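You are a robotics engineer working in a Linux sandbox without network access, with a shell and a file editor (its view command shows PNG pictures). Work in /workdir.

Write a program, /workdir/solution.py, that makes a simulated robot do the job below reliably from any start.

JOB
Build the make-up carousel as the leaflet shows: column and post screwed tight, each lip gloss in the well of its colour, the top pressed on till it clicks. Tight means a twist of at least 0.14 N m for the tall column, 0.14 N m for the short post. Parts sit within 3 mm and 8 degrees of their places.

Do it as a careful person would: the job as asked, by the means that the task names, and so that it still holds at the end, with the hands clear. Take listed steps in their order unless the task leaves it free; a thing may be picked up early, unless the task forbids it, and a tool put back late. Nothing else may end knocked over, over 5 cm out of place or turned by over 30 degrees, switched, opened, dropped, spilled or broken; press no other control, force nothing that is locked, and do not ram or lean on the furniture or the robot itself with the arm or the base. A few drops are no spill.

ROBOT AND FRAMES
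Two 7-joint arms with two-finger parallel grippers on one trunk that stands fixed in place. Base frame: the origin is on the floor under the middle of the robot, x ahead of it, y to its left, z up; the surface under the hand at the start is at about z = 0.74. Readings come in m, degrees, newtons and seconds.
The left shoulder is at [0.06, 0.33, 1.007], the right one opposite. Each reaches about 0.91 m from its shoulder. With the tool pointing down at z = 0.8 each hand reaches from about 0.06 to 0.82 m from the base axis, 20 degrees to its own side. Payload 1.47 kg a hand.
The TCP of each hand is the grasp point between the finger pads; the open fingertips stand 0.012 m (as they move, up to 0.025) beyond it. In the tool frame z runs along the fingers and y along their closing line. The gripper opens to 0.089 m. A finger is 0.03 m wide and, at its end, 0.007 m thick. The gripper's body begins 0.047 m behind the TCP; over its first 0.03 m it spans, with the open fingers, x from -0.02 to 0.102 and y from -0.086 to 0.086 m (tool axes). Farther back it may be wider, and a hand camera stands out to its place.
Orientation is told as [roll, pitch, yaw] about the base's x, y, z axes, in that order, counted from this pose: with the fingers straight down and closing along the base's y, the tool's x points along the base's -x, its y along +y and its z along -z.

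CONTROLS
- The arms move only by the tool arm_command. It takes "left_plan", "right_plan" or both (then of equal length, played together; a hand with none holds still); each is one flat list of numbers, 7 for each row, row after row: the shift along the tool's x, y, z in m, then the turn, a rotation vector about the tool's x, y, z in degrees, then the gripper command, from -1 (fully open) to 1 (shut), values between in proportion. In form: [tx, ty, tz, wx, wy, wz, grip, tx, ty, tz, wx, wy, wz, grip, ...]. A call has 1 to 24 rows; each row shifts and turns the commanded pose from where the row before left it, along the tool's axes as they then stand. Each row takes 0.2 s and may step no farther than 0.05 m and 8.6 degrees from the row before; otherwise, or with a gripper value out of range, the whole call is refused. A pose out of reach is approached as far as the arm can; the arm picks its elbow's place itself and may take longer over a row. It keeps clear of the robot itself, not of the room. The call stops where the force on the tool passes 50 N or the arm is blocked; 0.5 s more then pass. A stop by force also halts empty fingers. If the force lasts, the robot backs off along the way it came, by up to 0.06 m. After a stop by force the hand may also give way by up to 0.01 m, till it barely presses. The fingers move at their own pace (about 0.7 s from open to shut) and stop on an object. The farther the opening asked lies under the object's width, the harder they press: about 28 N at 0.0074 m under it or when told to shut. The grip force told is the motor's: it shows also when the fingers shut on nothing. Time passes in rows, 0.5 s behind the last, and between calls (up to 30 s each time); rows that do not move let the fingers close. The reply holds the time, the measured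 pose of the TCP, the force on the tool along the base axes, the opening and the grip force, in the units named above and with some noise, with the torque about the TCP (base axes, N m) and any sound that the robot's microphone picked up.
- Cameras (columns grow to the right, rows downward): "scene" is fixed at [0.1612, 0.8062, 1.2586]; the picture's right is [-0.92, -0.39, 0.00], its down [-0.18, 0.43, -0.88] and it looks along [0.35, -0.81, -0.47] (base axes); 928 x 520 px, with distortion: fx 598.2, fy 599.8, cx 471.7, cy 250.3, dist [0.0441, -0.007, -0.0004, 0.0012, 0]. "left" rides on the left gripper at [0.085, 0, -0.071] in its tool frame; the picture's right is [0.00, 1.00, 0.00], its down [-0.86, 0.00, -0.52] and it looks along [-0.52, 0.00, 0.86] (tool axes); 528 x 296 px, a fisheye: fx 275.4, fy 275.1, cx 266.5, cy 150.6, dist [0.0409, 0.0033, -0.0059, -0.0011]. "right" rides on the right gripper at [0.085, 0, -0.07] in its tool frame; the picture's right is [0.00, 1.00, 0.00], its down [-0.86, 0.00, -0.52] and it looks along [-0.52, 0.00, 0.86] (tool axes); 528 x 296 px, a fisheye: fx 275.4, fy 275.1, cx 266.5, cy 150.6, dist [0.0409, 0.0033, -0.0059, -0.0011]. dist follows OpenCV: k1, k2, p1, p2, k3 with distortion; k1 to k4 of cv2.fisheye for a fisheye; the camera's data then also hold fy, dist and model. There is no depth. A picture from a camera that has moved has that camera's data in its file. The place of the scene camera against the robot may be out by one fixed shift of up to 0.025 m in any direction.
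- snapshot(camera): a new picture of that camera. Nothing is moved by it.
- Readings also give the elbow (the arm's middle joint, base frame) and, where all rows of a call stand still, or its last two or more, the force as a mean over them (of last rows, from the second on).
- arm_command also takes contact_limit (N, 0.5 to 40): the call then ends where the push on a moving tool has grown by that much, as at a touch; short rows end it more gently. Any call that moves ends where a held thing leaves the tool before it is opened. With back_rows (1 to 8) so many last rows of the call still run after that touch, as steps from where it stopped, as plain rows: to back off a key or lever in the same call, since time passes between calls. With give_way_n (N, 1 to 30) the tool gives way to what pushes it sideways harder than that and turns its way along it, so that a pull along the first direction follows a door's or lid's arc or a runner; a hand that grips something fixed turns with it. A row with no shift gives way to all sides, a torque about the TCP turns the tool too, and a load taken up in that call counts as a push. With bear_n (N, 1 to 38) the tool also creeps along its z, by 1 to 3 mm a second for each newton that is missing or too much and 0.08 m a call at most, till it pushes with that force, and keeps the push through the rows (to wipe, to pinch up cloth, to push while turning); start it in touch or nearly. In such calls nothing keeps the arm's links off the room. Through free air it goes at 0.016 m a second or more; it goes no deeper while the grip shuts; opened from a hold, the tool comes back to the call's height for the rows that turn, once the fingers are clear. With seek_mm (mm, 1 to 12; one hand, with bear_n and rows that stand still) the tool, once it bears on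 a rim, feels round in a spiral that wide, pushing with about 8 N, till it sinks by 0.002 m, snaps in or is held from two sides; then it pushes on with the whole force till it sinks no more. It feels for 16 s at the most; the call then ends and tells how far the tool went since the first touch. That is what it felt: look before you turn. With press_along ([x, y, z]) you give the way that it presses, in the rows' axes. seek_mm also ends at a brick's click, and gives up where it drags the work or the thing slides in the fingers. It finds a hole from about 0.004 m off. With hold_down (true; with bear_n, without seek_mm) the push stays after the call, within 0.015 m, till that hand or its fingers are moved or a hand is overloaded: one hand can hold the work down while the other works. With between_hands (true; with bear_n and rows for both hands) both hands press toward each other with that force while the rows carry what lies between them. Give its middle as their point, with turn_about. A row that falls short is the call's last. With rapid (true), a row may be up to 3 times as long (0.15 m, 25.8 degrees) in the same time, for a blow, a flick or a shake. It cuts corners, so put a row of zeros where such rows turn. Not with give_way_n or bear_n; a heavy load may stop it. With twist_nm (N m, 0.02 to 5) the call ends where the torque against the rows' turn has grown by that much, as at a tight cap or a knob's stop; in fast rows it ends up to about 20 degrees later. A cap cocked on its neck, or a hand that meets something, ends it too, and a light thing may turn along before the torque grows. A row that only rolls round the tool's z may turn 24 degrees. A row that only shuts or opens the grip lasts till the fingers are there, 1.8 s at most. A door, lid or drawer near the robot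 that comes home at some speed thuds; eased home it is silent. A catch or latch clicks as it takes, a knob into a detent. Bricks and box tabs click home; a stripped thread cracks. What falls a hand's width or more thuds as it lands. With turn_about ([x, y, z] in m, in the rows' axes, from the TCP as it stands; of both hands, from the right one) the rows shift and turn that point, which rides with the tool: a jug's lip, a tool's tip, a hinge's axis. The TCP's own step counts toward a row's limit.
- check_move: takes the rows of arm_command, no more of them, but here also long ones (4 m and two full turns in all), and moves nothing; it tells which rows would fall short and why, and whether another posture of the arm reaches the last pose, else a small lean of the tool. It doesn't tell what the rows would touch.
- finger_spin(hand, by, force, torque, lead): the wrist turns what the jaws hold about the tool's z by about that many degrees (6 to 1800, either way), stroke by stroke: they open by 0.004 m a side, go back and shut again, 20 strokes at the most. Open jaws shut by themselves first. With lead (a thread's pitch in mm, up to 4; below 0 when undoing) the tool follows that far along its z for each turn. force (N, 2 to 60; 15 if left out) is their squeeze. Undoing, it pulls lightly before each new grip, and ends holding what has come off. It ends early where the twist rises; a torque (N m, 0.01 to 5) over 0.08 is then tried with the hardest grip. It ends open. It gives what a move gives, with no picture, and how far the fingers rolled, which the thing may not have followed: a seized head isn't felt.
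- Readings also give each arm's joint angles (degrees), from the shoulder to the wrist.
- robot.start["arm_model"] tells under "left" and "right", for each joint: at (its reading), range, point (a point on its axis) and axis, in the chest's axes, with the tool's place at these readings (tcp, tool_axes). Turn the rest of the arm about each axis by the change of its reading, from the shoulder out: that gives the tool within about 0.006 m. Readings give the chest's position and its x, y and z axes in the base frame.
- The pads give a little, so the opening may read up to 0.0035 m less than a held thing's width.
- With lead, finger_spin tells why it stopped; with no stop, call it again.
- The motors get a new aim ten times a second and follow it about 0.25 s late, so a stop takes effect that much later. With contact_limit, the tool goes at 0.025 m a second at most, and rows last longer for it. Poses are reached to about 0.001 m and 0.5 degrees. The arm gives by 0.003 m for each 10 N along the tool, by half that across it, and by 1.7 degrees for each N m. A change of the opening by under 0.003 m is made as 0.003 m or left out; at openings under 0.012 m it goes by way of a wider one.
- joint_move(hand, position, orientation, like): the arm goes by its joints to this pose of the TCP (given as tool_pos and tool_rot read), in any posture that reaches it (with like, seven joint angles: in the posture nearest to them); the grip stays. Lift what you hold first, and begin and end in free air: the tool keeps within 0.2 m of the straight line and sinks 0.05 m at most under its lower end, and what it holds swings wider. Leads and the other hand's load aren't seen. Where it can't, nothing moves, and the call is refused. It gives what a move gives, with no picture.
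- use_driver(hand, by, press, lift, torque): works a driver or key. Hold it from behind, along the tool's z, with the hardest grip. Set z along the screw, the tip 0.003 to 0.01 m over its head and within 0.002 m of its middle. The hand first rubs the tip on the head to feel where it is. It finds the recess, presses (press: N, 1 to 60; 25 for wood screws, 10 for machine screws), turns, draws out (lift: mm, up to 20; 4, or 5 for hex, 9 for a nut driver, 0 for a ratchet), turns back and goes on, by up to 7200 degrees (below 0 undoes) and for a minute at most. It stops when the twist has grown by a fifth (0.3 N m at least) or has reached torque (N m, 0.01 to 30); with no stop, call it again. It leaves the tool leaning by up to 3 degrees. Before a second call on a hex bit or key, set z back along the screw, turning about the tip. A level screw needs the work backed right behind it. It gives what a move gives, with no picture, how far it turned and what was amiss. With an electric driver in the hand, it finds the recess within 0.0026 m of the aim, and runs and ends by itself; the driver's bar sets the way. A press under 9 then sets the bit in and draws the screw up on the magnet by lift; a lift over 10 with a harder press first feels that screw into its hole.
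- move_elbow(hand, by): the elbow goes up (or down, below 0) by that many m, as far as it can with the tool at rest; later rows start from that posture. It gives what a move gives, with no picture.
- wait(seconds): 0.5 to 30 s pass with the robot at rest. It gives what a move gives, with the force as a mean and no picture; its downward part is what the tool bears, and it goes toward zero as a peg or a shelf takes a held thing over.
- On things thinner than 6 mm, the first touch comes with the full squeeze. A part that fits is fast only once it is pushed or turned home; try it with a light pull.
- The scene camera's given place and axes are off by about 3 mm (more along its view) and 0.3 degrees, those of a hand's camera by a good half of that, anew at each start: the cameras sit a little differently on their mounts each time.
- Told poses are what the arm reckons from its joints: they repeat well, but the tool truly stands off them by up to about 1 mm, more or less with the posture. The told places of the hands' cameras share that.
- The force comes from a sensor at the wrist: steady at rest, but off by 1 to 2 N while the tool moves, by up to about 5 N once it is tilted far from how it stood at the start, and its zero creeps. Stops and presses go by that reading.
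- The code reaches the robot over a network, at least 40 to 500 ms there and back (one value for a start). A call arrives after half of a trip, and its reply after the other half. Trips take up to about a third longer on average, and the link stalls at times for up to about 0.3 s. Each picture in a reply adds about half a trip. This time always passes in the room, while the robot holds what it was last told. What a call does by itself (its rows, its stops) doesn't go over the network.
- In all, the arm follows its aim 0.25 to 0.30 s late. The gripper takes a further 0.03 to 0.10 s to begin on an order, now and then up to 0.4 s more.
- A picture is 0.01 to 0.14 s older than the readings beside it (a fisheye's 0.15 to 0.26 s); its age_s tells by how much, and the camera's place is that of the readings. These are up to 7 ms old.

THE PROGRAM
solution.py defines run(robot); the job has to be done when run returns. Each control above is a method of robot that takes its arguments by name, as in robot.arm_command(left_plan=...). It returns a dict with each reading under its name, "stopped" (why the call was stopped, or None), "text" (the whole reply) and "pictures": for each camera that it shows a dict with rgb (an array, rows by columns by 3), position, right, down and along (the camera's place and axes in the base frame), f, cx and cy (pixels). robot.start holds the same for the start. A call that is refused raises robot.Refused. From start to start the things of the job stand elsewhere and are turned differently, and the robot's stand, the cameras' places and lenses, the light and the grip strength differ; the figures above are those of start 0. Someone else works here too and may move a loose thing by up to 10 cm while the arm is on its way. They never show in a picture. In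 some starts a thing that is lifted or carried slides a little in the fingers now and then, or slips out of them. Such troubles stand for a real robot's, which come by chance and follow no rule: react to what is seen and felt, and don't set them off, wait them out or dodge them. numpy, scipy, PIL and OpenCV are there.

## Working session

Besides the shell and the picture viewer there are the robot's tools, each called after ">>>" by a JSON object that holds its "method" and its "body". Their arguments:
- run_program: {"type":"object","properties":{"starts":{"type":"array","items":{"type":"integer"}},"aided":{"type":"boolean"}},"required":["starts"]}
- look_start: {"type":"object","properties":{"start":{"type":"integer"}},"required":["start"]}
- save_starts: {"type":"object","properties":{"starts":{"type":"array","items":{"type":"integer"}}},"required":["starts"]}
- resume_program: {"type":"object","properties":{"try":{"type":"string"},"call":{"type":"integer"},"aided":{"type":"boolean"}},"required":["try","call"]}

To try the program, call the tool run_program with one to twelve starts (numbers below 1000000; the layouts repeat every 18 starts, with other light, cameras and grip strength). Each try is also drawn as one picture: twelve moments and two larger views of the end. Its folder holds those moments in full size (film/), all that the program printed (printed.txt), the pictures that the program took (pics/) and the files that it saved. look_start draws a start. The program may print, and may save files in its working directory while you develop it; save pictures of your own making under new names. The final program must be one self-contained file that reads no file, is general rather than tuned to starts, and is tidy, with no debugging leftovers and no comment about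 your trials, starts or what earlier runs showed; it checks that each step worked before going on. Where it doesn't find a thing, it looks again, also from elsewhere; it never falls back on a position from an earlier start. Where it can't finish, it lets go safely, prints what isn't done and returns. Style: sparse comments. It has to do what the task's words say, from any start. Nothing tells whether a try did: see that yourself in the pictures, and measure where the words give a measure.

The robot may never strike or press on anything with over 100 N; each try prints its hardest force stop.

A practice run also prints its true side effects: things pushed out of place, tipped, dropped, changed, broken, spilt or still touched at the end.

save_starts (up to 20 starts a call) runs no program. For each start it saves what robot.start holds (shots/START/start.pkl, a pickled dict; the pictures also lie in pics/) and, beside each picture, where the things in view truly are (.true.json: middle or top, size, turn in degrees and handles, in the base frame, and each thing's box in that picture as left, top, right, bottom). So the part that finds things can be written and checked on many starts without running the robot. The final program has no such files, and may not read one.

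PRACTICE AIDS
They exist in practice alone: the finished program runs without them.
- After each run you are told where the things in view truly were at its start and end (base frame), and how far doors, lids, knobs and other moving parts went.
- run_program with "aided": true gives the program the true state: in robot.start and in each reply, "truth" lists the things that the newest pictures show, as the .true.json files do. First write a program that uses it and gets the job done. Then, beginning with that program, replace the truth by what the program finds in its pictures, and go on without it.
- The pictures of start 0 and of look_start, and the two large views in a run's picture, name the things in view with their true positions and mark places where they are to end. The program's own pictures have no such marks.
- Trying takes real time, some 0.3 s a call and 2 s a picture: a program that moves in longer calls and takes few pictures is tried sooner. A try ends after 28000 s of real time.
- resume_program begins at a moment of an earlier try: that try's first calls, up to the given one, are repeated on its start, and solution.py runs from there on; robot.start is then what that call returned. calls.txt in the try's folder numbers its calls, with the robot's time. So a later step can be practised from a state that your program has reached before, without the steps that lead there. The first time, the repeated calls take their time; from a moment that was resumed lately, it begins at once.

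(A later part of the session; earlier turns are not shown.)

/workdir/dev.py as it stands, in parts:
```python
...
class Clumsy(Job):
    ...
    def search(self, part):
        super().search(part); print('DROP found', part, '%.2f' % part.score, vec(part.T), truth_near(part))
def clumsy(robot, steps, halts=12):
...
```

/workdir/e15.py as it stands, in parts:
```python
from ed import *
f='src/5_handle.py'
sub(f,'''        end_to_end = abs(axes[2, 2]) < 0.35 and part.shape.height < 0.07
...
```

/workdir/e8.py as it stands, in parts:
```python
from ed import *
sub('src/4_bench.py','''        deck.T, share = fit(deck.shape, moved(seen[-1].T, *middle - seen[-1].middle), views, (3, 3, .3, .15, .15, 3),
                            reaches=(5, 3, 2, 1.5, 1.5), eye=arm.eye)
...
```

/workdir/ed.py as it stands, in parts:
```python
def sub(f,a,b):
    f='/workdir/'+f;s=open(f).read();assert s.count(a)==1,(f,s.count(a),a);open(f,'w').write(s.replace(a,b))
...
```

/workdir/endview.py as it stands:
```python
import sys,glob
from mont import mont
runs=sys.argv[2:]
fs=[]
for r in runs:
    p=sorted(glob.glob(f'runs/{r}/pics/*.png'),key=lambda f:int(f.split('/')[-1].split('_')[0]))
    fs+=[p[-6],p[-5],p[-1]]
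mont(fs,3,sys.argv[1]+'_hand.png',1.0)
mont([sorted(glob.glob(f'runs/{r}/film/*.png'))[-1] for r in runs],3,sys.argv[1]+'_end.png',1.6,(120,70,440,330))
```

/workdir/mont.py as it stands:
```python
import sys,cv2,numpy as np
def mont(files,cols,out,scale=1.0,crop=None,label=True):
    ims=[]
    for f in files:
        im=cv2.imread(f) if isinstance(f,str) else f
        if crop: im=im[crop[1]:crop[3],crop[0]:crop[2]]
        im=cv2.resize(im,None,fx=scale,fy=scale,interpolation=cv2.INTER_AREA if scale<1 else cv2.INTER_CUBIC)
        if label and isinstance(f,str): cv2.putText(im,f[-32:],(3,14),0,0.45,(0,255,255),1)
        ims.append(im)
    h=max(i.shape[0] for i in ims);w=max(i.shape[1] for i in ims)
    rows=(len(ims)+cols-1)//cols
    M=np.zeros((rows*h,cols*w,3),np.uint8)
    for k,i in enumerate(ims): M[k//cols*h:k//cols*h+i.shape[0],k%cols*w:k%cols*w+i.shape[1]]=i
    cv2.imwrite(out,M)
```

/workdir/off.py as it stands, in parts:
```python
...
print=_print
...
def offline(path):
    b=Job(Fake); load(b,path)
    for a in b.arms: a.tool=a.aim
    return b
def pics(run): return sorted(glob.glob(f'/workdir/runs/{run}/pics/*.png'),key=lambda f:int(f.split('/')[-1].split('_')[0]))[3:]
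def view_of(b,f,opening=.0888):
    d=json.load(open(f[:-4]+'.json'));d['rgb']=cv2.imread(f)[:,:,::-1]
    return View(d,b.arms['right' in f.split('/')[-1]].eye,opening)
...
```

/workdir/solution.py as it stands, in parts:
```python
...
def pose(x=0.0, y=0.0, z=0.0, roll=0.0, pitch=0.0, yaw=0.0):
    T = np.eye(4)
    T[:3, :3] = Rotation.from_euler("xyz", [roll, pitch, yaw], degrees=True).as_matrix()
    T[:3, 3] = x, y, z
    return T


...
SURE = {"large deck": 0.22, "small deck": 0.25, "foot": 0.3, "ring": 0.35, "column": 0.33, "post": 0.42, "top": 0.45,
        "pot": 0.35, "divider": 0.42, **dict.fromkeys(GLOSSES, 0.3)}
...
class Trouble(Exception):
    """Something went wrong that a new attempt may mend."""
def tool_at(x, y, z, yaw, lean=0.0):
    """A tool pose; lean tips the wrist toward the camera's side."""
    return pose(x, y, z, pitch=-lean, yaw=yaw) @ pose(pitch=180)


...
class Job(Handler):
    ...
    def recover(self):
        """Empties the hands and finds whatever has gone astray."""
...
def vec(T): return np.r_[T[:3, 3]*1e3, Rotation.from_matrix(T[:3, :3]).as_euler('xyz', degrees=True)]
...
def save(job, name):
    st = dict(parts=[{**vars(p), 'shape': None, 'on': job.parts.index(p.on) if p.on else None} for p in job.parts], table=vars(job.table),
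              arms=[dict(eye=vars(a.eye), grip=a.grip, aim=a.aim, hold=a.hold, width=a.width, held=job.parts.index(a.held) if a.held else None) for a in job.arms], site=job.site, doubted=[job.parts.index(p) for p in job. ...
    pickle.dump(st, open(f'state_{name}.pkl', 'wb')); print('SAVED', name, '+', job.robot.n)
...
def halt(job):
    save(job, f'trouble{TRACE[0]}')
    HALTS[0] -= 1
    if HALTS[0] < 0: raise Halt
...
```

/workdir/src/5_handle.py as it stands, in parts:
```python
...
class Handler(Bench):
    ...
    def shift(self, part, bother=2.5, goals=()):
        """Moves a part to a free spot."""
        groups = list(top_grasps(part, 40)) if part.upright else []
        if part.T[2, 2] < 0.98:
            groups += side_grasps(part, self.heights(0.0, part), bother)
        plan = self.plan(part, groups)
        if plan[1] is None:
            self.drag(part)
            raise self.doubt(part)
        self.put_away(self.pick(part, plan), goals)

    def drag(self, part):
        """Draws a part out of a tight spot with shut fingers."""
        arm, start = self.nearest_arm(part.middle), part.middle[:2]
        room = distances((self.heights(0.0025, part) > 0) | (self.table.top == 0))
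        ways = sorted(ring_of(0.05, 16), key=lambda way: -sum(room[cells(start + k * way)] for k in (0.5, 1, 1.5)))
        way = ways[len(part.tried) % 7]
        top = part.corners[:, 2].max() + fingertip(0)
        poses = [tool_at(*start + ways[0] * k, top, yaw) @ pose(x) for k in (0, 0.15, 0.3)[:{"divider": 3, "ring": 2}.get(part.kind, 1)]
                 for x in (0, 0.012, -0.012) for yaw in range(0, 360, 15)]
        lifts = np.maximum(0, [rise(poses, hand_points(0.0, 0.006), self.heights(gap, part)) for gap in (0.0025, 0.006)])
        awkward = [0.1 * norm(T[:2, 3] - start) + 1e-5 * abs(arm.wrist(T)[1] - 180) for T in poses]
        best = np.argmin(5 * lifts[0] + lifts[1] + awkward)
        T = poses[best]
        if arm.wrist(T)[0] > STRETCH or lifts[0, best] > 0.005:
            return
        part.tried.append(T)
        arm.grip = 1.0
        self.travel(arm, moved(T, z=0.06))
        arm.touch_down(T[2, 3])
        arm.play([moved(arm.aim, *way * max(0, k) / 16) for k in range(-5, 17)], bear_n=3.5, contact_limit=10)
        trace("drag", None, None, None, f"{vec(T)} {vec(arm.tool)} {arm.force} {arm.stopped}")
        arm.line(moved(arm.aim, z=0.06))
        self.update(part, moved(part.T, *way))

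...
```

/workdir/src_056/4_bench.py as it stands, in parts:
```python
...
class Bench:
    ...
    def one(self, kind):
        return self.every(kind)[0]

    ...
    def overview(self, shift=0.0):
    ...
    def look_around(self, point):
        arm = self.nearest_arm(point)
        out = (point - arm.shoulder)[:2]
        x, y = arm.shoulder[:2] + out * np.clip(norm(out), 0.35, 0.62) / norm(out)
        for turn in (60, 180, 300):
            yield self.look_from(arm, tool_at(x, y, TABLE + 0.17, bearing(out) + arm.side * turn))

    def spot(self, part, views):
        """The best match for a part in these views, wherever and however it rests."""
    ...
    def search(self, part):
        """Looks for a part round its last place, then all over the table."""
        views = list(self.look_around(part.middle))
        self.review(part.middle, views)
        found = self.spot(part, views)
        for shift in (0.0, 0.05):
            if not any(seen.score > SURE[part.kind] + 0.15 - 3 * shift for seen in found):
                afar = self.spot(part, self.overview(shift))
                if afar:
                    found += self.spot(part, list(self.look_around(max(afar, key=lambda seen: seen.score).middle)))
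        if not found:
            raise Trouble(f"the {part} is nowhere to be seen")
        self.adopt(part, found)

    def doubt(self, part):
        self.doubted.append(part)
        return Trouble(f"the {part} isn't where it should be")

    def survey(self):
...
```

>>> {"method": "run_program", "body": {"starts": [128,129,130,131,132,134], "aided": true}}

```text
start 128: the program ran to its end; ended at 2100 s after 950 calls; force stops 0; side effects: none; picture: runs/058_start128/film.png
truly, at the start (base frame, m): carousel foot middle [0.556, -0.084, 0.773], turned -88.0 degrees; bearing ring middle [0.579, -0.253, 0.744], turned 134.0 degrees; bearing ring middle [0.389, -0.128, 0.744], turned 19.0 degrees; divider middle [0.428, 0.28, 0.768], turned -90.0 degrees; brush pot middle [0.74, -0.105, 0.763], turned 73.0 degrees; divider middle [0.461, 0.28, 0.768], turned -90.0 degrees; brush pot middle [0.396, -0.036, 0.763], turned 23.0 degrees; divider middle [0.5, 0.28, 0.768], turned -90.0 degrees; brush pot middle [0.711, 0.214, 0.763], turned -178.0 degrees; divider middle [0.536, 0.28, 0.768], turned -90.0 degrees; brush pot middle [0.603, 0.391, 0.763], turned 6.0 degrees; lip gloss middle [0.588, -0.428, 0.771], turned 133.0 degrees; lip gloss middle [0.635, 0.024, 0.771], turned 16.0 degrees; lip gloss middle [0.761, -0.231, 0.771], turned -118.0 degrees; lip gloss middle [0.682, -0.063, 0.771], turned 43.0 degrees; large deck middle [0.48, 0.12, 0.754], turned -80.0 degrees
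truly, at the end (base frame, m): carousel foot middle [0.525, -0.075, 0.773], turned -139.0 degrees; divider middle [0.563, -0.023, 0.791], turned -124.0 degrees; brush pot middle [0.538, -0.136, 0.792], turned 112.0 degrees; divider middle [0.488, -0.128, 0.791], turned -124.0 degrees; brush pot middle [0.513, -0.014, 0.792], turned -26.0 degrees; divider middle [0.471, -0.041, 0.791], turned 146.0 degrees; brush pot middle [0.464, -0.087, 0.792], turned 102.0 degrees; divider middle [0.58, -0.109, 0.791], turned -34.0 degrees; brush pot middle [0.587, -0.063, 0.792], turned -149.0 degrees; lip gloss middle [0.543, -0.116, 0.904], turned -156.0 degrees; lip gloss middle [0.566, -0.057, 0.904], turned 24.0 degrees; lip gloss middle [0.508, -0.034, 0.904], turned 24.0 degrees; lip gloss middle [0.485, -0.093, 0.904], turned 114.0 degrees; large deck middle [0.526, -0.075, 0.779], turned -124.0 degrees; small deck middle [0.526, -0.075, 0.883], turned -66.0 degrees; tall column middle [0.525, -0.075, 0.852], turned -63.0 degrees
BUILT
retries 11

start 129: the program ran to its end; ended at 2295 s after 1005 calls; force stops 0; side effects: none; picture: runs/058_start129/film.png
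truly, at the start (base frame, m): carousel foot middle [0.61, 0.05, 0.773], turned -90.0 degrees; bearing ring middle [0.495, 0.047, 0.744], turned 176.0 degrees; bearing ring middle [0.761, 0.199, 0.744], turned -70.0 degrees; divider middle [0.477, 0.43, 0.768], turned -90.0 degrees; brush pot middle [0.503, 0.107, 0.763], turned 96.0 degrees; divider middle [0.511, 0.43, 0.768], turned -90.0 degrees; brush pot middle [0.731, 0.341, 0.763], turned -144.0 degrees; divider middle [0.549, 0.43, 0.768], turned -90.0 degrees; brush pot middle [0.743, 0.089, 0.763], turned 137.0 degrees; divider middle [0.585, 0.43, 0.768], turned -90.0 degrees; brush pot middle [0.65, 0.433, 0.763], turned 160.0 degrees; lip gloss middle [0.691, 0.177, 0.771], turned 145.0 degrees; lip gloss middle [0.422, 0.047, 0.771], turned 26.0 degrees; lip gloss middle [0.788, 0.016, 0.771], turned 134.0 degrees; lip gloss middle [0.691, -0.08, 0.771], turned 26.0 degrees; large deck middle [0.526, 0.268, 0.754], turned -79.0 degrees
truly, at the end (base frame, m): divider middle [0.519, -0.15, 0.791], turned -38.0 degrees; brush pot middle [0.475, -0.174, 0.792], turned 14.0 degrees; brush pot middle [0.529, -0.105, 0.792], turned -2.0 degrees; divider middle [0.429, -0.164, 0.791], turned -128.0 degrees; lip gloss middle [0.496, -0.078, 0.904], turned -39.0 degrees; lip gloss middle [0.433, -0.085, 0.904], turned 141.0 degrees; lip gloss middle [0.441, -0.146, 0.904], turned 141.0 degrees; lip gloss middle [0.502, -0.14, 0.904], turned -38.0 degrees; large deck middle [0.468, -0.112, 0.779], turned -128.0 degrees; small deck middle [0.468, -0.112, 0.883], turned 51.0 degrees; short post middle [0.468, -0.112, 0.931], turned 74.0 degrees; carousel top middle [0.468, -0.112, 0.975], turned -66.0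 degrees
BUILT
retries 7

start 130: the program ran to its end; ended at 2407 s after 1080 calls; force stops 0; side effects: none; picture: runs/058_start130/film.png
truly, at the start (base frame, m): carousel foot middle [0.591, -0.047, 0.773], turned -78.0 degrees; bearing ring middle [0.452, -0.117, 0.744], turned -25.0 degrees; bearing ring middle [0.776, -0.138, 0.744], turned -67.0 degrees; divider middle [0.478, 0.33, 0.768], turned -90.0 degrees; brush pot middle [0.756, 0.015, 0.763], turned -24.0 degrees; divider middle [0.511, 0.33, 0.768], turned -90.0 degrees; brush pot middle [0.761, 0.098, 0.763], turned 149.0 degrees; divider middle [0.55, 0.33, 0.768], turned -90.0 degrees; brush pot middle [0.558, 0.447, 0.763], turned 85.0 degrees; divider middle [0.586, 0.33, 0.768], turned -90.0 degrees; brush pot middle [0.755, 0.289, 0.763], turned -46.0 degrees; lip gloss middle [0.8, -0.249, 0.771], turned 30.0 degrees; lip gloss middle [0.693, -0.312, 0.771], turned 93.0 degrees; lip gloss middle [0.715, -0.254, 0.771], turned -10.0 degrees; lip gloss middle [0.68, 0.106, 0.771], turned 147.0 degrees; large deck middle [0.532, 0.156, 0.754], turned -93.0 degrees
truly, at the end (base frame, m): carousel foot middle [0.559, -0.025, 0.773], turned -116.0 degrees; divider middle [0.619, -0.049, 0.791], turned 160.0 degrees; brush pot middle [0.585, -0.082, 0.792], turned 16.0 degrees; divider middle [0.58, 0.037, 0.791], turned -110.0 degrees; brush pot middle [0.533, 0.031, 0.792], turned -66.0 degrees; divider middle [0.499, -0.005, 0.791], turned -20.0 degrees; brush pot middle [0.503, -0.051, 0.792], turned 35.0 degrees; divider middle [0.539, -0.085, 0.791], turned -110.0 degrees; lip gloss middle [0.586, -0.061, 0.904], turned -143.0 degrees; large deck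 middle [0.559, -0.025, 0.779], turned -110.0 degrees; small deck middle [0.559, -0.025, 0.883], turned 37.0 degrees
BUILT
retries 13

start 131: the program ran to its end; ended at 2467 s after 1057 calls; force stops 0; side effects: none; picture: runs/058_start131/film.png
truly, at the start (base frame, m): carousel foot middle [0.561, -0.16, 0.773], turned -93.0 degrees; bearing ring middle [0.661, -0.347, 0.744], turned 131.0 degrees; bearing ring middle [0.753, -0.319, 0.744], turned 146.0 degrees; divider middle [0.478, 0.23, 0.768], turned -90.0 degrees; brush pot middle [0.676, 0.031, 0.763], turned 42.0 degrees; divider middle [0.511, 0.23, 0.768], turned -90.0 degrees; brush pot middle [0.584, 0.367, 0.763], turned -1.0 degrees; divider middle [0.55, 0.23, 0.768], turned -90.0 degrees; brush pot middle [0.691, -0.071, 0.763], turned 156.0 degrees; divider middle [0.586, 0.23, 0.768], turned -90.0 degrees; brush pot middle [0.697, 0.201, 0.763], turned 66.0 degrees; lip gloss middle [0.767, -0.186, 0.771], turned 76.0 degrees; lip gloss middle [0.702, -0.516, 0.771], turned -104.0 degrees; lip gloss middle [0.71, -0.232, 0.771], turned 42.0 degrees; lip gloss middle [0.68, -0.407, 0.771], turned 100.0 degrees; large deck middle [0.535, 0.058, 0.754], turned -89.0 degrees
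truly, at the end (base frame, m): carousel foot middle [0.464, -0.116, 0.773], turned -72.0 degrees; bearing ring middle [0.464, -0.116, 0.865], turned -140.0 degrees; divider middle [0.424, -0.066, 0.791], turned -53.0 degrees; brush pot middle [0.473, -0.054, 0.792], turned -105.0 degrees; divider middle [0.502, -0.168, 0.791], turned 127.0 degrees; brush pot middle [0.456, -0.176, 0.792], turned -40.0 degrees; divider middle [0.516, -0.079, 0.791], turned 37.0 degrees; brush pot middle [0.526, -0.124, 0.792], turned -137.0 degrees; divider middle [0.414, -0.156, 0.791], turned -143.0 degrees; brush pot middle [0.403, -0.107, 0.792], turned -43.0 degrees; lip gloss middle [0.487, -0.078, 0.904], turned -120.0 degrees; lip gloss middle [0.427, -0.093, 0.904], turned -30.0 degrees; lip gloss middle [0.443, -0.154, 0.904], turned 150.0 degrees; lip gloss middle [0.503, -0.138, 0.904], turned -120.0 degrees; large deck middle [0.464, -0.115, 0.779], turned -53.0 degrees; small deck middle [0.465, -0.116, 0.883], turned 60.0 degrees
BUILT
retries 11

start 132: the program ran to its end; ended at 2289 s after 1032 calls; force stops 0; side effects: none; picture: runs/058_start132/film.png
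truly, at the start (base frame, m): carousel foot middle [0.552, -0.011, 0.773], turned -90.0 degrees; bearing ring middle [0.651, -0.154, 0.744], turned -24.0 degrees; bearing ring middle [0.387, 0.031, 0.744], turned 54.0 degrees; divider middle [0.428, 0.38, 0.768], turned -90.0 degrees; brush pot middle [0.653, 0.484, 0.763], turned -12.0 degrees; divider middle [0.461, 0.38, 0.768], turned -90.0 degrees; brush pot middle [0.741, 0.371, 0.763], turned -126.0 degrees; divider middle [0.5, 0.38, 0.768], turned -90.0 degrees; brush pot middle [0.733, 0.006, 0.763], turned 162.0 degrees; divider middle [0.536, 0.38, 0.768], turned -90.0 degrees; brush pot middle [0.69, 0.184, 0.763], turned -42.0 degrees; lip gloss middle [0.555, -0.389, 0.771], turned 20.0 degrees; lip gloss middle [0.444, -0.021, 0.771], turned 97.0 degrees; lip gloss middle [0.441, -0.384, 0.771], turned -107.0 degrees; lip gloss middle [0.419, -0.066, 0.771], turned 93.0 degrees; large deck middle [0.49, 0.222, 0.754], turned 93.0 degrees
truly, at the end (base frame, m): carousel foot middle [0.578, 0.001, 0.773], turned -135.0 degrees; divider middle [0.534, -0.045, 0.791], turned -132.0 degrees; brush pot middle [0.574, 0.063, 0.792], turned 68.0 degrees; divider middle [0.623, 0.048, 0.791], turned 48.0 degrees; brush pot middle [0.516, -0.002, 0.792], turned 175.0 degrees; divider middle [0.624, -0.043, 0.791], turned -42.0 degrees; brush pot middle [0.64, 0.005, 0.792], turned 119.0 degrees; divider middle [0.531, 0.046, 0.791], turned 138.0 degrees; brush pot middle [0.581, -0.06, 0.792], turned 37.0 degrees; lip gloss middle [0.555, 0.039, 0.904], turned 32.0 degrees; lip gloss middle [0.541, -0.022, 0.904], turned -58.0 degrees; lip gloss middle [0.602, -0.036, 0.904], turned -58.0 degrees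; lip gloss middle [0.616, 0.025, 0.904], turned -148.0 degrees; large deck middle [0.578, 0.001, 0.779], turned 48.0 degrees; small deck middle [0.579, 0.001, 0.883], turned 122.0 degrees; tall column middle [0.578, 0.001, 0.852], turned -74.0 degrees
BUILT
retries 11

start 134: the program ran to its end; ended at 2441 s after 1114 calls; force stops 0; side effects: none; picture: runs/058_start134/film.png
truly, at the start (base frame, m): carousel foot middle [0.546, -0.105, 0.773], turned -77.0 degrees; bearing ring middle [0.405, -0.081, 0.744], turned 84.0 degrees; bearing ring middle [0.704, -0.138, 0.744], turned -86.0 degrees; divider middle [0.428, 0.28, 0.768], turned -90.0 degrees; brush pot middle [0.701, -0.022, 0.763], turned -126.0 degrees; divider middle [0.461, 0.28, 0.768], turned -90.0 degrees; brush pot middle [0.701, -0.203, 0.763], turned -124.0 degrees; divider middle [0.5, 0.28, 0.768], turned -90.0 degrees; brush pot middle [0.433, 0.403, 0.763], turned 105.0 degrees; divider middle [0.536, 0.28, 0.768], turned -90.0 degrees; brush pot middle [0.374, 0.333, 0.763], turned 24.0 degrees; lip gloss middle [0.573, -0.468, 0.771], turned 111.0 degrees; lip gloss middle [0.719, -0.273, 0.771], turned 164.0 degrees; lip gloss middle [0.559, -0.541, 0.771], turned 160.0 degrees; lip gloss middle [0.393, -0.45, 0.771], turned -65.0 degrees; large deck middle [0.484, 0.11, 0.754], turned -83.0 degrees
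truly, at the end (base frame, m): carousel foot middle [0.486, -0.09, 0.773], turned -62.0 degrees; divider middle [0.432, -0.125, 0.791], turned -149.0 degrees; brush pot middle [0.546, -0.105, 0.792], turned -23.0 degrees; divider middle [0.455, -0.035, 0.791], turned 121.0 degrees; brush pot middle [0.501, -0.03, 0.792], turned -45.0 degrees; divider middle [0.541, -0.059, 0.791], turned 31.0 degrees; brush pot middle [0.471, -0.15, 0.792], turned 30.0 degrees; divider middle [0.521, -0.144, 0.791], turned -59.0 degrees; brush pot middle [0.426, -0.076, 0.792], turned -125.0 degrees; lip gloss middle [0.512, -0.054, 0.904], turned 145.0 degrees; lip gloss middle [0.45, -0.065, 0.904], turned 146.0 degrees; lip gloss middle [0.461, -0.126, 0.904], turned 145.0 degrees; lip gloss middle [0.523, -0.115, 0.904], turned -35.0 degrees; large deck middle [0.486, -0.09, 0.779], turned -149.0 degrees; small deck middle [0.487, -0.09, 0.883], turned 55.0 degrees; tall column middle [0.486, -0.09, 0.852], turned -60.0 degrees
BUILT
retries 13
```

```bash
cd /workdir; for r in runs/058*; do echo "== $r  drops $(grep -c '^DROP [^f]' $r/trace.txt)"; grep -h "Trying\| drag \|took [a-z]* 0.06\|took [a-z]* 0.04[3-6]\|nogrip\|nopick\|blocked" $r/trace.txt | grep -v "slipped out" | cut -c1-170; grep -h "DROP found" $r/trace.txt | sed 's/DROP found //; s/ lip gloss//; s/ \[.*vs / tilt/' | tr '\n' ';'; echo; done
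```

```text
== runs/058_start128  drops 8
Trying again: the pot isn't where it should be.
255 drag [641.3 -64.9 826.  180.    0.   30. ] [ 691.6  -64.9  826.2 -179.8    0.1   30. ] [ 0.5 -0.3  3.8] None
Trying again: the brown lip gloss isn't where it should be.
275 drag [607.3  -2.5 826.  180.    0.   30. ] [643.8  33.2 827.7 179.8   0.1  29.6] [ 1.  -0.5  4.2] None
Trying again: the purple lip gloss isn't where it should be.
divider r 197 tilt90;pot r 172 tilt90;pot r 230 tilt0;ring r 155 tilt0;post r 123 tilt0;red r 176 tilt90;orange r 184 tilt90;brown r 117 tilt0;brown r 166 tilt0;purple r 110 tilt0;purple r 147 tilt0;
== runs/058_start129  drops 7
108 took left 0.0456 [-0.8 -0.2  1. ] [482.   70.4 777.3 179.9  -0.3  46.9]
divider r 136 tilt90;pot r 184 tilt90;ring r 125 tilt0;post r 136 tilt97;red r 150 tilt90;orange r 115 tilt0;brown r 118 tilt0;
== runs/058_start130  drops 8
43 drag [572.3  95.8 767.  180.    0.  -30. ] [571.4 144.1 767.5 180.   -0.1 -30.2] [-0.2 -0.3  2.8] None
Trying again: the divider isn't where it should be.
224 took right 0.0619 [ 0.6  0.6 -0.6] [ 625.6 -126.5  766.5 -180.    15.8  -65.8]
269 blocked out of reach [655.8  52.2 940.3 169.2  11.8 -11.4] [ 657.2   50.8  951.5 -164.5    4.1  107.2]
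Trying again: the left arm didn't get there.
271 blocked out of reach [656.4  51.1 940.3 164.6   4.  -43.6] [ 657.2   50.8  951.5 -164.5    4.1  107.2]
273 blocked out of reach [ 654.3   56.4  953.2 -165.     4.7  105.3] [ 657.2   50.8  951.5 -164.5    4.1  107.2]
277 took left 0.0619 [-1.   0.6  0.9] [657.3  50.9 765.3 179.7  16.   31.4]
302 drag [ 607.2 -129.3  826.   180.     0.    30. ] [ 626.2 -175.6  816.8 -179.8   -0.1   29.7] [ 0.4  0.9 -1.2] None
Trying again: the purple lip gloss isn't where it should be.
divider r 123 tilt90;divider r 172 tilt90;divider r 354 tilt0;pot r 190 tilt90;ring r 116 tilt0;small deck r 223 tilt0;post r 114 tilt0;red r 108 tilt90;orange r 166 tilt90;brown r 111 tilt90;purple r 115 tilt0;purple r 149 tilt90;
== runs/058_start131  drops 7
Trying again: the large deck has slid in the fingers.
Trying again: the large deck didn't go home.
228 took right 0.0621 [0.3 0.7 1. ] [ 574.  -172.8  764.9  179.8   15.7  -18.6]
250 drag [ 564.1 -162.2  826.   180.     0.   -15. ] [ 610.4 -180.4  826.4  180.    -0.2  -15.1] [-0.5  0.5  4. ] None
Trying again: the orange lip gloss isn't where it should be.
divider r 155 tilt90;pot r 154 tilt0;ring r 122 tilt0;post r 111 tilt0;red r 118 tilt90;orange r 110 tilt0;orange r 158 tilt0;brown r 383 tilt90;purple r 135 tilt90;
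== runs/058_start132  drops 8
65 drag [561.8 151.8 767.  180.    0.  -15. ] [543.5 197.3 767.4 180.   -0.1 -15. ] [ 0.5 -0.9  4.3] None
Trying again: the divider isn't where it should be.
161 drag [462.2  29.2 773.  180.    0.  -60. ] [428.   63.8 773.5 179.8   0.1 -60.2] [ 1.9 -0.6  3.5] None
Trying again: the ring isn't where it should be.
263 drag [471.2 -44.7 826.  180.    0.   -0. ] [452.8 -91.3 818.9 179.9   0.   -0.2] [ 0.8  0.6 -0.5] None
Trying again: the brown lip gloss isn't where it should be.
divider r 151 tilt90;divider r 197 tilt90;pot r 134 tilt90;ring r 114 tilt0;ring r 156 tilt0;post r 125 tilt0;red r 165 tilt90;orange r 112 tilt0;brown r 116 tilt0;brown r 145 tilt90;purple r 123 tilt90;
== runs/058_start134  drops 8
Trying again: the ring isn't where it should be.
Trying again: the red lip gloss has slid in the fingers.
241 took right 0.0620 [ 0.3 -0.6  0.7] [ 560.8 -199.2  766.7 -179.9  -45.   109.9]
Trying again: the brown lip gloss is nowhere to be seen.
Trying again: the brown lip gloss is nowhere to be seen.
278 drag [ 457.2 -202.1  826.   180.     0.    45. ] [ 438.7 -247.   826.3  179.9   -0.2   45.3] [0.8 1.  4. ] None
Trying again: the brown lip gloss isn't where it should be.
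divider r 182 tilt90;pot r 131 tilt0;ring r 222 tilt0;ring r 137 tilt0;post r 114 tilt0;red r 162 tilt90;orange r 110 tilt90;brown r 115 tilt0;brown r 164 tilt0;purple r 112 tilt0;
```

```bash
cd /workdir && awk '/^DROP brown/,/^278 /' runs/058_start134/trace.txt | cut -c1-230; sed -n '/    def without/,/^    def [a-z]*(self, shape/p' src/1_see.py | head -30
```

```text
DROP brown lip gloss r 113 [ 458.1 -202.   795.4   -0.     0.2   24.1]
Trying again: the brown lip gloss slipped out of the fingers.
SAVED trouble259 + 825
260 sight large deck 0.69 [-0.7 -0.5 -0.   0.  -0.   0.2]
261 sight small deck 0.68 [ 0.9  0.9 -0.   0.   0.   0.1]
262 spot brown lip gloss []
263 spot brown lip gloss [(0.68, array([ 456.7, -202.2,  740. ,    0. ,   -0. ,   27.6]))]
264 spot brown lip gloss []
265 spot brown lip gloss [(0.68, array([ 457. , -202. ,  740. ,   -0. ,   -0. ,   27.6]))]
266 spot brown lip gloss []
Trying again: the brown lip gloss is nowhere to be seen.
SAVED trouble266 + 885
267 sight large deck 0.73 [-1.3 -0.7 -0.   0.  -0.   0.2]
268 sight small deck 0.67 [ 1.2  0.8 -0.   0.  -0.  -0.2]
269 spot brown lip gloss []
270 unwind right [  2.6  -6.1 -10.8 101.7  -1.2  84.4 -53.1]
271 spot brown lip gloss [(0.65, array([ 456.4, -202.2,  740. ,    0. ,   -0. ,   28.5]))]
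272 spot brown lip gloss []
273 spot brown lip gloss [(0.7, array([ 457.1, -201.6,  740. ,   -0. ,   -0. ,   29.2]))]
274 spot brown lip gloss []
Trying again: the brown lip gloss is nowhere to be seen.
SAVED trouble274 + 946
275 sight large deck 0.74 [-1.1 -0.7 -0.   0.  -0.  -0.1]
276 sight small deck 0.67 [ 1.1  0.8 -0.   0.   0.   0. ]
277 spot brown lip gloss [(0.47, array([ 457.2, -202.1,  740. ,   -0. ,    0. ,   22.7]))]
DROP found brown lip gloss r 115 [ 457.2 -202.1  740.    -0.     0.    22.7] truth lip gloss [0.8 1.1 0. ] tilt 0 vs 0
278 drag [ 457.2 -202.1  826.   180.     0.    45. ] [ 438.7 -247.   826.3  179.9   -0.2   45.3] [0.8 1.  4. ] None
    def without(self, parts, above=TABLE, colour=None):
        """This view with whatever of the parts stands higher than a level, or has a colour, blanked out."""
        view, blank = copy.copy(self), np.zeros_like(self.clear)
        for part in parts:
            for corners in [c for c, own in part.shape.hulls if own == colour] if colour else part.shape.solids:
                corners = apply(part.T, corners)
                if corners[:, 2].max() > above:
                    blank |= self.cover(np.maximum(corners, [-np.inf, -np.inf, above]))
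        view.clear = self.clear * (1 - cv2.dilate(blank, np.ones((5, 5), np.uint8)))
        return view

    def project(self, points):
        camera = self.camera
        q = (points - camera[:3, 3]) @ camera[:3, :3]
        r = np.hypot(q[..., 0], q[..., 1]) + 1e-12
        angle = np.minimum(np.arctan2(r, q[..., 2]), 1.4)
        return q[..., :2] * (angle * np.polyval(self.dist, angle ** 2) / r)[..., None] * self.f + self.centre

    def cover(self, points):
        hull = cv2.convexHull(np.round(self.project(points) * 8).astype(np.int32))
        return cv2.fillConvexPoly(np.zeros((self.h, self.w), np.uint8), hull, 1, shift=3)

    @staticmethod
    def sample(image, uv):
        uv = uv.astype(np.float32)
        if uv.ndim == 2:
            return View.sample(image, uv[None])[0] if len(uv) else np.zeros(0)
        return cv2.remap(image, uv[..., 0], uv[..., 1], cv2.INTER_LINEAR)

    def table_pixels(self):
```

```bash
cd /workdir && cat > e16.py <<'EOF'
from ed import *
sub('src/4_bench.py','''                afar = self.spot(part, self.overview(shift))
                if afar:
                    found += self.spot(part, list(self.look_around(max(afar, key=lambda seen: seen.score).middle)))
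''','''                afar = max(self.spot(part, self.overview(shift)), key=lambda seen: seen.score, default=None)
                if afar:
                    found += self.spot(part, list(self.look_around(afar.middle)))
                    if not found and afar.score > SURE[part.kind] + 0.25:
                        found = [afar]
''')
f='src/5_handle.py'
sub(f,'''        poses = [tool_at(*start + ways[0] * k, top, yaw) @ pose(x) for k in (0, 0.15, 0.3)[:{"divider": 3, "ring": 2}.get(part.kind, 1)]
                 for x in (0, 0.012, -0.012) for yaw in range(0, 360, 15)]
''','''        spots = [start + k * ways[0] for k in {"divider": (0, 0.15, 0.3), "ring": (0, 0.15)}.get(part.kind, (0,))]
        poses = [tool_at(*xy, top, yaw) @ pose(x) for xy in spots for x in (0, 0.012, -0.012) for yaw in range(0, 360, 15)]
''')
sub(f,'''            self.drag(part)
            raise self.doubt(part)
''','''            self.drag(part)
            raise self.doubt(part, "had no room round it for the fingers")
''')
sub('src/4_bench.py','''    def doubt(self, part):
        self.doubted.append(part)
        return Trouble(f"the {part} isn't where it should be")
''','''    def doubt(self, part, why="isn't where it should be"):
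        self.doubted.append(part)
        return Trouble(f"the {part} {why}")
''')
EOF
python3 e16.py && python3 t16.py 8 ring divider purple && python3 - <<'EOF'
exec(open('/workdir/off.py').read())
# the changed search, on the pictures of the try where it went wrong
b=offline('058_start134/state_trouble259.pkl')
calls=[l.split() for l in open('/workdir/runs/058_start134/calls.txt')]
k=sum(c[-1]=='snapshot' for c in calls[:825]); P=iter(pics('058_start134')[k:])
b.look_from=lambda arm,T: view_of(b,next(P))
for a in b.arms:
    if a.held: a.width=np.inf
b.recover(); print('found', vec(b.one('brown').T))
EOF
./final.sh && cp solution.py final_059.py && rm -rf src_059 && cp -r src src_059 && grep -c "trace\|halt(\|save(\|truth" solution.py; awk 'length>130' solution.py
```

```text
purple lying 7/8 r100/a75/t34:NO
purple up 8/8 
ring up 6/8 r93/a70/t6:NO r101/a11/t59:drag19
divider lying 5/8 r119/a88/t-7:drag0 r99/a-49/t76:drag19 r127/a0/t28:drag0
found [ 456.7 -202.2  740.     0.    -0.    27.6]
1657 solution.py
0
            cost += 20 * np.maximum(0, abs(reach - 0.5) - 0.12) if other is arm else 5 * part.upright * np.maximum(0, reach - 0.68)
```

```bash
cd /workdir && python3 - <<'EOF'
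from ed import *
sub('src/5_handle.py','''            cost += 20 * np.maximum(0, abs(reach - 0.5) - 0.12) if other is arm else 5 * part.upright * np.maximum(0, reach - 0.68)
''','''            if other is arm:
                cost += 20 * np.maximum(0, abs(reach - 0.5) - 0.12)
            elif part.upright:
                cost += 5 * np.maximum(0, reach - 0.68)
''')
EOF
./final.sh && cp solution.py final_059.py && rm -rf src_059 && cp -r src src_059; df -h /workdir | tail -1
```

```text
1660 solution.py
/dev/vda        252G   14G   68G  17% /
```

>>> {"method": "run_program", "body": {"starts": [212,213,214,215,216,217]}}

```text
start 212: the program ran to its end; ended at 1891 s after 813 calls; force stops 0; side effects: none; picture: runs/059_start212/film.png
truly, at the start (base frame, m): carousel foot middle [0.538, -0.136, 0.773], turned -87.0 degrees; bearing ring middle [0.634, 0.083, 0.744], turned -81.0 degrees; bearing ring middle [0.399, -0.225, 0.744], turned 107.0 degrees; divider middle [0.428, 0.23, 0.768], turned -90.0 degrees; brush pot middle [0.637, 0.181, 0.763], turned -102.0 degrees; divider middle [0.461, 0.23, 0.768], turned -90.0 degrees; brush pot middle [0.689, -0.097, 0.763], turned 77.0 degrees; divider middle [0.5, 0.23, 0.768], turned -90.0 degrees; brush pot middle [0.642, 0.302, 0.763], turned 55.0 degrees; divider middle [0.536, 0.23, 0.768], turned -90.0 degrees; brush pot middle [0.782, 0.096, 0.763], turned -52.0 degrees; lip gloss middle [0.4, -0.436, 0.771], turned 52.0 degrees; lip gloss middle [0.66, -0.032, 0.771], turned 141.0 degrees; lip gloss middle [0.416, -0.498, 0.771], turned -90.0 degrees; lip gloss middle [0.655, -0.556, 0.771], turned 164.0 degrees; large deck middle [0.478, 0.076, 0.754], turned -84.0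 degrees
truly, at the end (base frame, m): carousel foot middle [0.479, -0.11, 0.773], turned -135.0 degrees; bearing ring middle [0.479, -0.11, 0.865], turned -131.0 degrees; divider middle [0.515, -0.057, 0.791], turned 56.0 degrees; brush pot middle [0.539, -0.096, 0.792], turned -178.0 degrees; divider middle [0.427, -0.072, 0.791], turned 146.0 degrees; brush pot middle [0.491, -0.17, 0.792], turned -123.0 degrees; divider middle [0.533, -0.143, 0.791], turned -34.0 degrees; brush pot middle [0.418, -0.121, 0.792], turned -26.0 degrees; divider middle [0.444, -0.164, 0.791], turned -124.0 degrees; brush pot middle [0.466, -0.048, 0.792], turned -159.0 degrees; lip gloss middle [0.444, -0.137, 0.904], turned 129.0 degrees; lip gloss middle [0.506, -0.144, 0.904], turned 128.0 degrees; lip gloss middle [0.513, -0.082, 0.904], turned -141.0 degrees; lip gloss middle [0.45, -0.075, 0.904], turned 129.0 degrees; large deck middle [0.479, -0.109, 0.779], turned -124.0 degrees; small deck middle [0.479, -0.109, 0.883], turned -141.0 degrees
Trying again: the pot slipped out of the fingers.
Trying again: the post isn't where it should be.
Trying again: the post isn't where it should be.
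Trying again: the post isn't where it should be.
Trying again: the post isn't where it should be.
Trying again: the post slipped out of the fingers.
Trying again: the post isn't where it should be.
Trying again: the orange lip gloss has slid in the fingers.
The carousel is built.

start 213: the program ran to its end; ended at 1784 s after 696 calls; force stops 0; side effects: none; picture: runs/059_start213/film.png
truly, at the start (base frame, m): carousel foot middle [0.693, -0.166, 0.773], turned 175.0 degrees; bearing ring middle [0.556, -0.12, 0.744], turned -136.0 degrees; bearing ring middle [0.631, -0.332, 0.744], turned -43.0 degrees; divider middle [0.478, 0.28, 0.768], turned -90.0 degrees; brush pot middle [0.751, -0.011, 0.763], turned -117.0 degrees; divider middle [0.511, 0.28, 0.768], turned -90.0 degrees; brush pot middle [0.73, 0.309, 0.763], turned 159.0 degrees; divider middle [0.55, 0.28, 0.768], turned -90.0 degrees; brush pot middle [0.705, 0.155, 0.763], turned 40.0 degrees; divider middle [0.586, 0.28, 0.768], turned -90.0 degrees; brush pot middle [0.456, 0.195, 0.763], turned 48.0 degrees; lip gloss middle [0.492, -0.195, 0.771], turned 176.0 degrees; lip gloss middle [0.449, -0.286, 0.771], turned 51.0 degrees; lip gloss middle [0.565, -0.32, 0.771], turned -114.0 degrees; lip gloss middle [0.774, -0.344, 0.771], turned 179.0 degrees; large deck middle [0.54, 0.047, 0.754], turned -96.0 degrees
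truly, at the end (base frame, m): carousel foot middle [0.469, -0.124, 0.773], turned -171.0 degrees; bearing ring middle [0.469, -0.124, 0.865], turned -17.0 degrees; divider middle [0.486, -0.187, 0.791], turned 103.0 degrees; brush pot middle [0.522, -0.156, 0.792], turned -28.0 degrees; divider middle [0.456, -0.061, 0.791], turned 103.0 degrees; brush pot middle [0.501, -0.071, 0.792], turned 127.0 degrees; divider middle [0.532, -0.107, 0.791], turned 13.0 degrees; brush pot middle [0.436, -0.177, 0.792], turned 8.0 degrees; divider middle [0.407, -0.141, 0.791], turned -167.0 degrees; brush pot middle [0.416, -0.092, 0.792], turned 62.0 degrees; lip gloss middle [0.426, -0.132, 0.904], turned -169.0 degrees; lip gloss middle [0.477, -0.167, 0.904], turned 9.0 degrees; lip gloss middle [0.512, -0.115, 0.904], turned -169.0 degrees; lip gloss middle [0.46, -0.08, 0.904], turned -78.0 degrees; large deck middle [0.469, -0.124, 0.779], turned -77.0 degrees; small deck middle [0.469, -0.123, 0.883], turned -169.0 degrees
The carousel is built.

start 214: the program ran to its end; ended at 1621 s after 728 calls; force stops 0; side effects: none; picture: runs/059_start214/film.png
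truly, at the start (base frame, m): carousel foot middle [0.578, -0.13, 0.773], turned 0.0 degrees; bearing ring middle [0.708, -0.164, 0.744], turned 145.0 degrees; bearing ring middle [0.449, -0.151, 0.744], turned 118.0 degrees; divider middle [0.478, 0.28, 0.768], turned -90.0 degrees; brush pot middle [0.726, -0.234, 0.763], turned -138.0 degrees; divider middle [0.511, 0.28, 0.768], turned -90.0 degrees; brush pot middle [0.712, 0.176, 0.763], turned 128.0 degrees; divider middle [0.55, 0.28, 0.768], turned -90.0 degrees; brush pot middle [0.687, 0.264, 0.763], turned -64.0 degrees; divider middle [0.586, 0.28, 0.768], turned -90.0 degrees; brush pot middle [0.788, 0.297, 0.763], turned 61.0 degrees; lip gloss middle [0.703, -0.348, 0.771], turned -13.0 degrees; lip gloss middle [0.424, -0.369, 0.771], turned -57.0 degrees; lip gloss middle [0.502, -0.536, 0.771], turned -54.0 degrees; lip gloss middle [0.561, -0.014, 0.771], turned -62.0 degrees; large deck middle [0.536, 0.119, 0.754], turned -84.0 degrees
truly, at the end (base frame, m): carousel foot middle [0.465, -0.114, 0.773], turned 17.0 degrees; bearing ring middle [0.465, -0.113, 0.865], turned 178.0 degrees; divider middle [0.478, -0.051, 0.791], turned 80.0 degrees; brush pot middle [0.5, -0.164, 0.792], turned 65.0 degrees; divider middle [0.528, -0.127, 0.791], turned -10.0 degrees; brush pot middle [0.43, -0.063, 0.792], turned 150.0 degrees; divider middle [0.402, -0.1, 0.791], turned 170.0 degrees; brush pot middle [0.515, -0.078, 0.792], turned 47.0 degrees; divider middle [0.452, -0.177, 0.791], turned -100.0 degrees; brush pot middle [0.414, -0.149, 0.792], turned 51.0 degrees; lip gloss middle [0.426, -0.094, 0.904], turned -27.0 degrees; lip gloss middle [0.446, -0.153, 0.904], turned -117.0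 degrees; lip gloss middle [0.505, -0.133, 0.904], turned 63.0 degrees; lip gloss middle [0.485, -0.074, 0.904], turned 153.0 degrees; large deck middle [0.465, -0.114, 0.779], turned -10.0 degrees; small deck middle [0.465, -0.113, 0.883], turned 153.0 degrees
Trying again: the foot isn't where it should be.
Trying again: the large deck didn't go home.
Trying again: the column has slid in the fingers.
The carousel is built.

start 215: the program ran to its end; ended at 1623 s after 686 calls; force stops 0; side effects: none; picture: runs/059_start215/film.png
truly, at the start (base frame, m): carousel foot middle [0.51, -0.1, 0.773], turned -90.0 degrees; bearing ring middle [0.662, -0.054, 0.744], turned -10.0 degrees; bearing ring middle [0.37, -0.057, 0.744], turned 0.0 degrees; divider middle [0.378, 0.28, 0.768], turned -90.0 degrees; brush pot middle [0.685, 0.119, 0.763], turned 93.0 degrees; divider middle [0.411, 0.28, 0.768], turned -90.0 degrees; brush pot middle [0.664, 0.033, 0.763], turned 58.0 degrees; divider middle [0.45, 0.28, 0.768], turned -90.0 degrees; brush pot middle [0.433, 0.368, 0.763], turned -129.0 degrees; divider middle [0.486, 0.28, 0.768], turned -90.0 degrees; brush pot middle [0.556, 0.269, 0.763], turned 170.0 degrees; lip gloss middle [0.361, -0.428, 0.771], turned 19.0 degrees; lip gloss middle [0.635, -0.238, 0.771], turned 112.0 degrees; lip gloss middle [0.65, -0.426, 0.771], turned -3.0 degrees; lip gloss middle [0.698, -0.141, 0.771], turned 107.0 degrees; large deck middle [0.481, 0.086, 0.754], turned -92.0 degrees
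truly, at the end (base frame, m): carousel foot middle [0.439, -0.099, 0.773], turned -140.0 degrees; bearing ring middle [0.439, -0.099, 0.865], turned 18.0 degrees; divider middle [0.495, -0.133, 0.791], turned -32.0 degrees; brush pot middle [0.499, -0.085, 0.792], turned -163.0 degrees; divider middle [0.474, -0.046, 0.791], turned 58.0 degrees; brush pot middle [0.425, -0.04, 0.792], turned 87.0 degrees; divider middle [0.383, -0.067, 0.791], turned 148.0 degrees; brush pot middle [0.379, -0.114, 0.792], turned 169.0 degrees; divider middle [0.406, -0.156, 0.791], turned -122.0 degrees; brush pot middle [0.452, -0.161, 0.792], turned 152.0 degrees; lip gloss middle [0.436, -0.143, 0.904], turned -4.0 degrees; lip gloss middle [0.483, -0.102, 0.904], turned 176.0 degrees; lip gloss middle [0.442, -0.055, 0.904], turned 86.0 degrees; lip gloss middle [0.395, -0.096, 0.904], turned 87.0 degrees; large deck middle [0.439, -0.1, 0.779], turned -122.0 degrees; small deck middle [0.439, -0.099, 0.883], turned -94.0 degrees
The carousel is built.

start 216: the program ran to its end; ended at 1743 s after 736 calls; force stops 0; side effects: none; picture: runs/059_start216/film.png
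truly, at the start (base frame, m): carousel foot middle [0.654, -0.098, 0.773], turned 70.0 degrees; bearing ring middle [0.729, 0.044, 0.744], turned 96.0 degrees; bearing ring middle [0.515, -0.083, 0.744], turned 84.0 degrees; divider middle [0.428, 0.28, 0.768], turned -90.0 degrees; brush pot middle [0.696, 0.21, 0.763], turned 48.0 degrees; divider middle [0.461, 0.28, 0.768], turned -90.0 degrees; brush pot middle [0.637, 0.05, 0.763], turned -124.0 degrees; divider middle [0.5, 0.28, 0.768], turned -90.0 degrees; brush pot middle [0.58, 0.331, 0.763], turned -92.0 degrees; divider middle [0.536, 0.28, 0.768], turned -90.0 degrees; brush pot middle [0.455, 0.426, 0.763], turned -126.0 degrees; lip gloss middle [0.574, -0.476, 0.771], turned -118.0 degrees; lip gloss middle [0.538, -0.555, 0.771], turned -88.0 degrees; lip gloss middle [0.827, -0.445, 0.771], turned 4.0 degrees; lip gloss middle [0.43, -0.131, 0.771], turned 28.0 degrees; large deck middle [0.48, 0.12, 0.754], turned -80.0 degrees
truly, at the end (base frame, m): carousel foot middle [0.539, -0.055, 0.773], turned 90.0 degrees; divider middle [0.49, -0.096, 0.791], turned -141.0 degrees; brush pot middle [0.478, -0.047, 0.792], turned -50.0 degrees; divider middle [0.591, -0.015, 0.791], turned 39.0 degrees; brush pot middle [0.601, -0.062, 0.792], turned -41.0 degrees; divider middle [0.578, -0.106, 0.791], turned -51.0 degrees; brush pot middle [0.546, 0.008, 0.792], turned -8.0 degrees; divider middle [0.498, -0.006, 0.791], turned 129.0 degrees; brush pot middle [0.532, -0.116, 0.792], turned 137.0 degrees; lip gloss middle [0.545, -0.011, 0.904], turned -97.0 degrees; lip gloss middle [0.496, -0.048, 0.904], turned 83.0 degrees; lip gloss middle [0.534, -0.098, 0.904], turned 83.0 degrees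; lip gloss middle [0.584, -0.06, 0.904], turned 173.0 degrees; large deck middle [0.539, -0.054, 0.779], turned -51.0 degrees; small deck middle [0.54, -0.054, 0.883], turned 83.0 degrees; tall column middle [0.539, -0.055, 0.852], turned -64.0 degrees
Trying again: the ring isn't where it should be.
The carousel is built.

start 217: the program ran to its end; ended at 1704 s after 788 calls; force stops 0; side effects: none; picture: runs/059_start217/film.png
truly, at the start (base frame, m): carousel foot middle [0.672, 0.0, 0.773], turned -92.0 degrees; bearing ring middle [0.547, -0.054, 0.744], turned 147.0 degrees; bearing ring middle [0.499, -0.119, 0.744], turned 48.0 degrees; divider middle [0.528, 0.38, 0.768], turned -90.0 degrees; brush pot middle [0.732, 0.122, 0.763], turned -73.0 degrees; divider middle [0.561, 0.38, 0.768], turned -90.0 degrees; brush pot middle [0.811, 0.016, 0.763], turned -42.0 degrees; divider middle [0.6, 0.38, 0.768], turned -90.0 degrees; brush pot middle [0.724, 0.399, 0.763], turned 85.0 degrees; divider middle [0.636, 0.38, 0.768], turned -90.0 degrees; brush pot middle [0.833, 0.234, 0.763], turned -117.0 degrees; lip gloss middle [0.5, -0.362, 0.771], turned 67.0 degrees; lip gloss middle [0.698, 0.245, 0.771], turned -35.0 degrees; lip gloss middle [0.483, -0.216, 0.771], turned 44.0 degrees; lip gloss middle [0.816, -0.234, 0.771], turned 43.0 degrees; large deck middle [0.569, 0.187, 0.754], turned -1.0 degrees
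truly, at the end (base frame, m): carousel foot middle [0.572, 0.001, 0.773], turned -132.0 degrees; divider middle [0.529, 0.049, 0.791], turned -50.0 degrees; brush pot middle [0.634, -0.004, 0.792], turned 58.0 degrees; divider middle [0.615, -0.047, 0.791], turned 130.0 degrees; brush pot middle [0.511, 0.006, 0.792], turned 161.0 degrees; divider middle [0.622, 0.041, 0.791], turned -140.0 degrees; brush pot middle [0.567, -0.061, 0.792], turned 61.0 degrees; divider middle [0.524, -0.042, 0.791], turned -140.0 degrees; brush pot middle [0.576, 0.063, 0.792], turned 120.0 degrees; lip gloss middle [0.614, -0.011, 0.904], turned 73.0 degrees; lip gloss middle [0.585, 0.043, 0.904], turned -106.0 degrees; lip gloss middle [0.53, 0.014, 0.904], turned 73.0 degrees; lip gloss middle [0.559, -0.041, 0.904], turned 73.0 degrees; large deck middle [0.572, 0.001, 0.779], turned -50.0 degrees; small deck middle [0.572, 0.001, 0.883], turned -17.0 degrees; tall column middle [0.572, 0.001, 0.852], turned -66.0 degrees
Trying again: the divider didn't go home.
Trying again: the divider isn't where it should be.
Trying again: the ring has slid in the fingers.
The carousel is built.
```

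```bash
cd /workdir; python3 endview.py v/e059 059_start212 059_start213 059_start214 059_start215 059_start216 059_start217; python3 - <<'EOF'
import cv2
im=cv2.imread('/workdir/v/e059_hand.png'); cv2.imwrite('/workdir/v/e059_hand.png',cv2.resize(im,None,fx=.8,fy=.8,interpolation=cv2.INTER_AREA))
EOF
```

```text
(no output)
```

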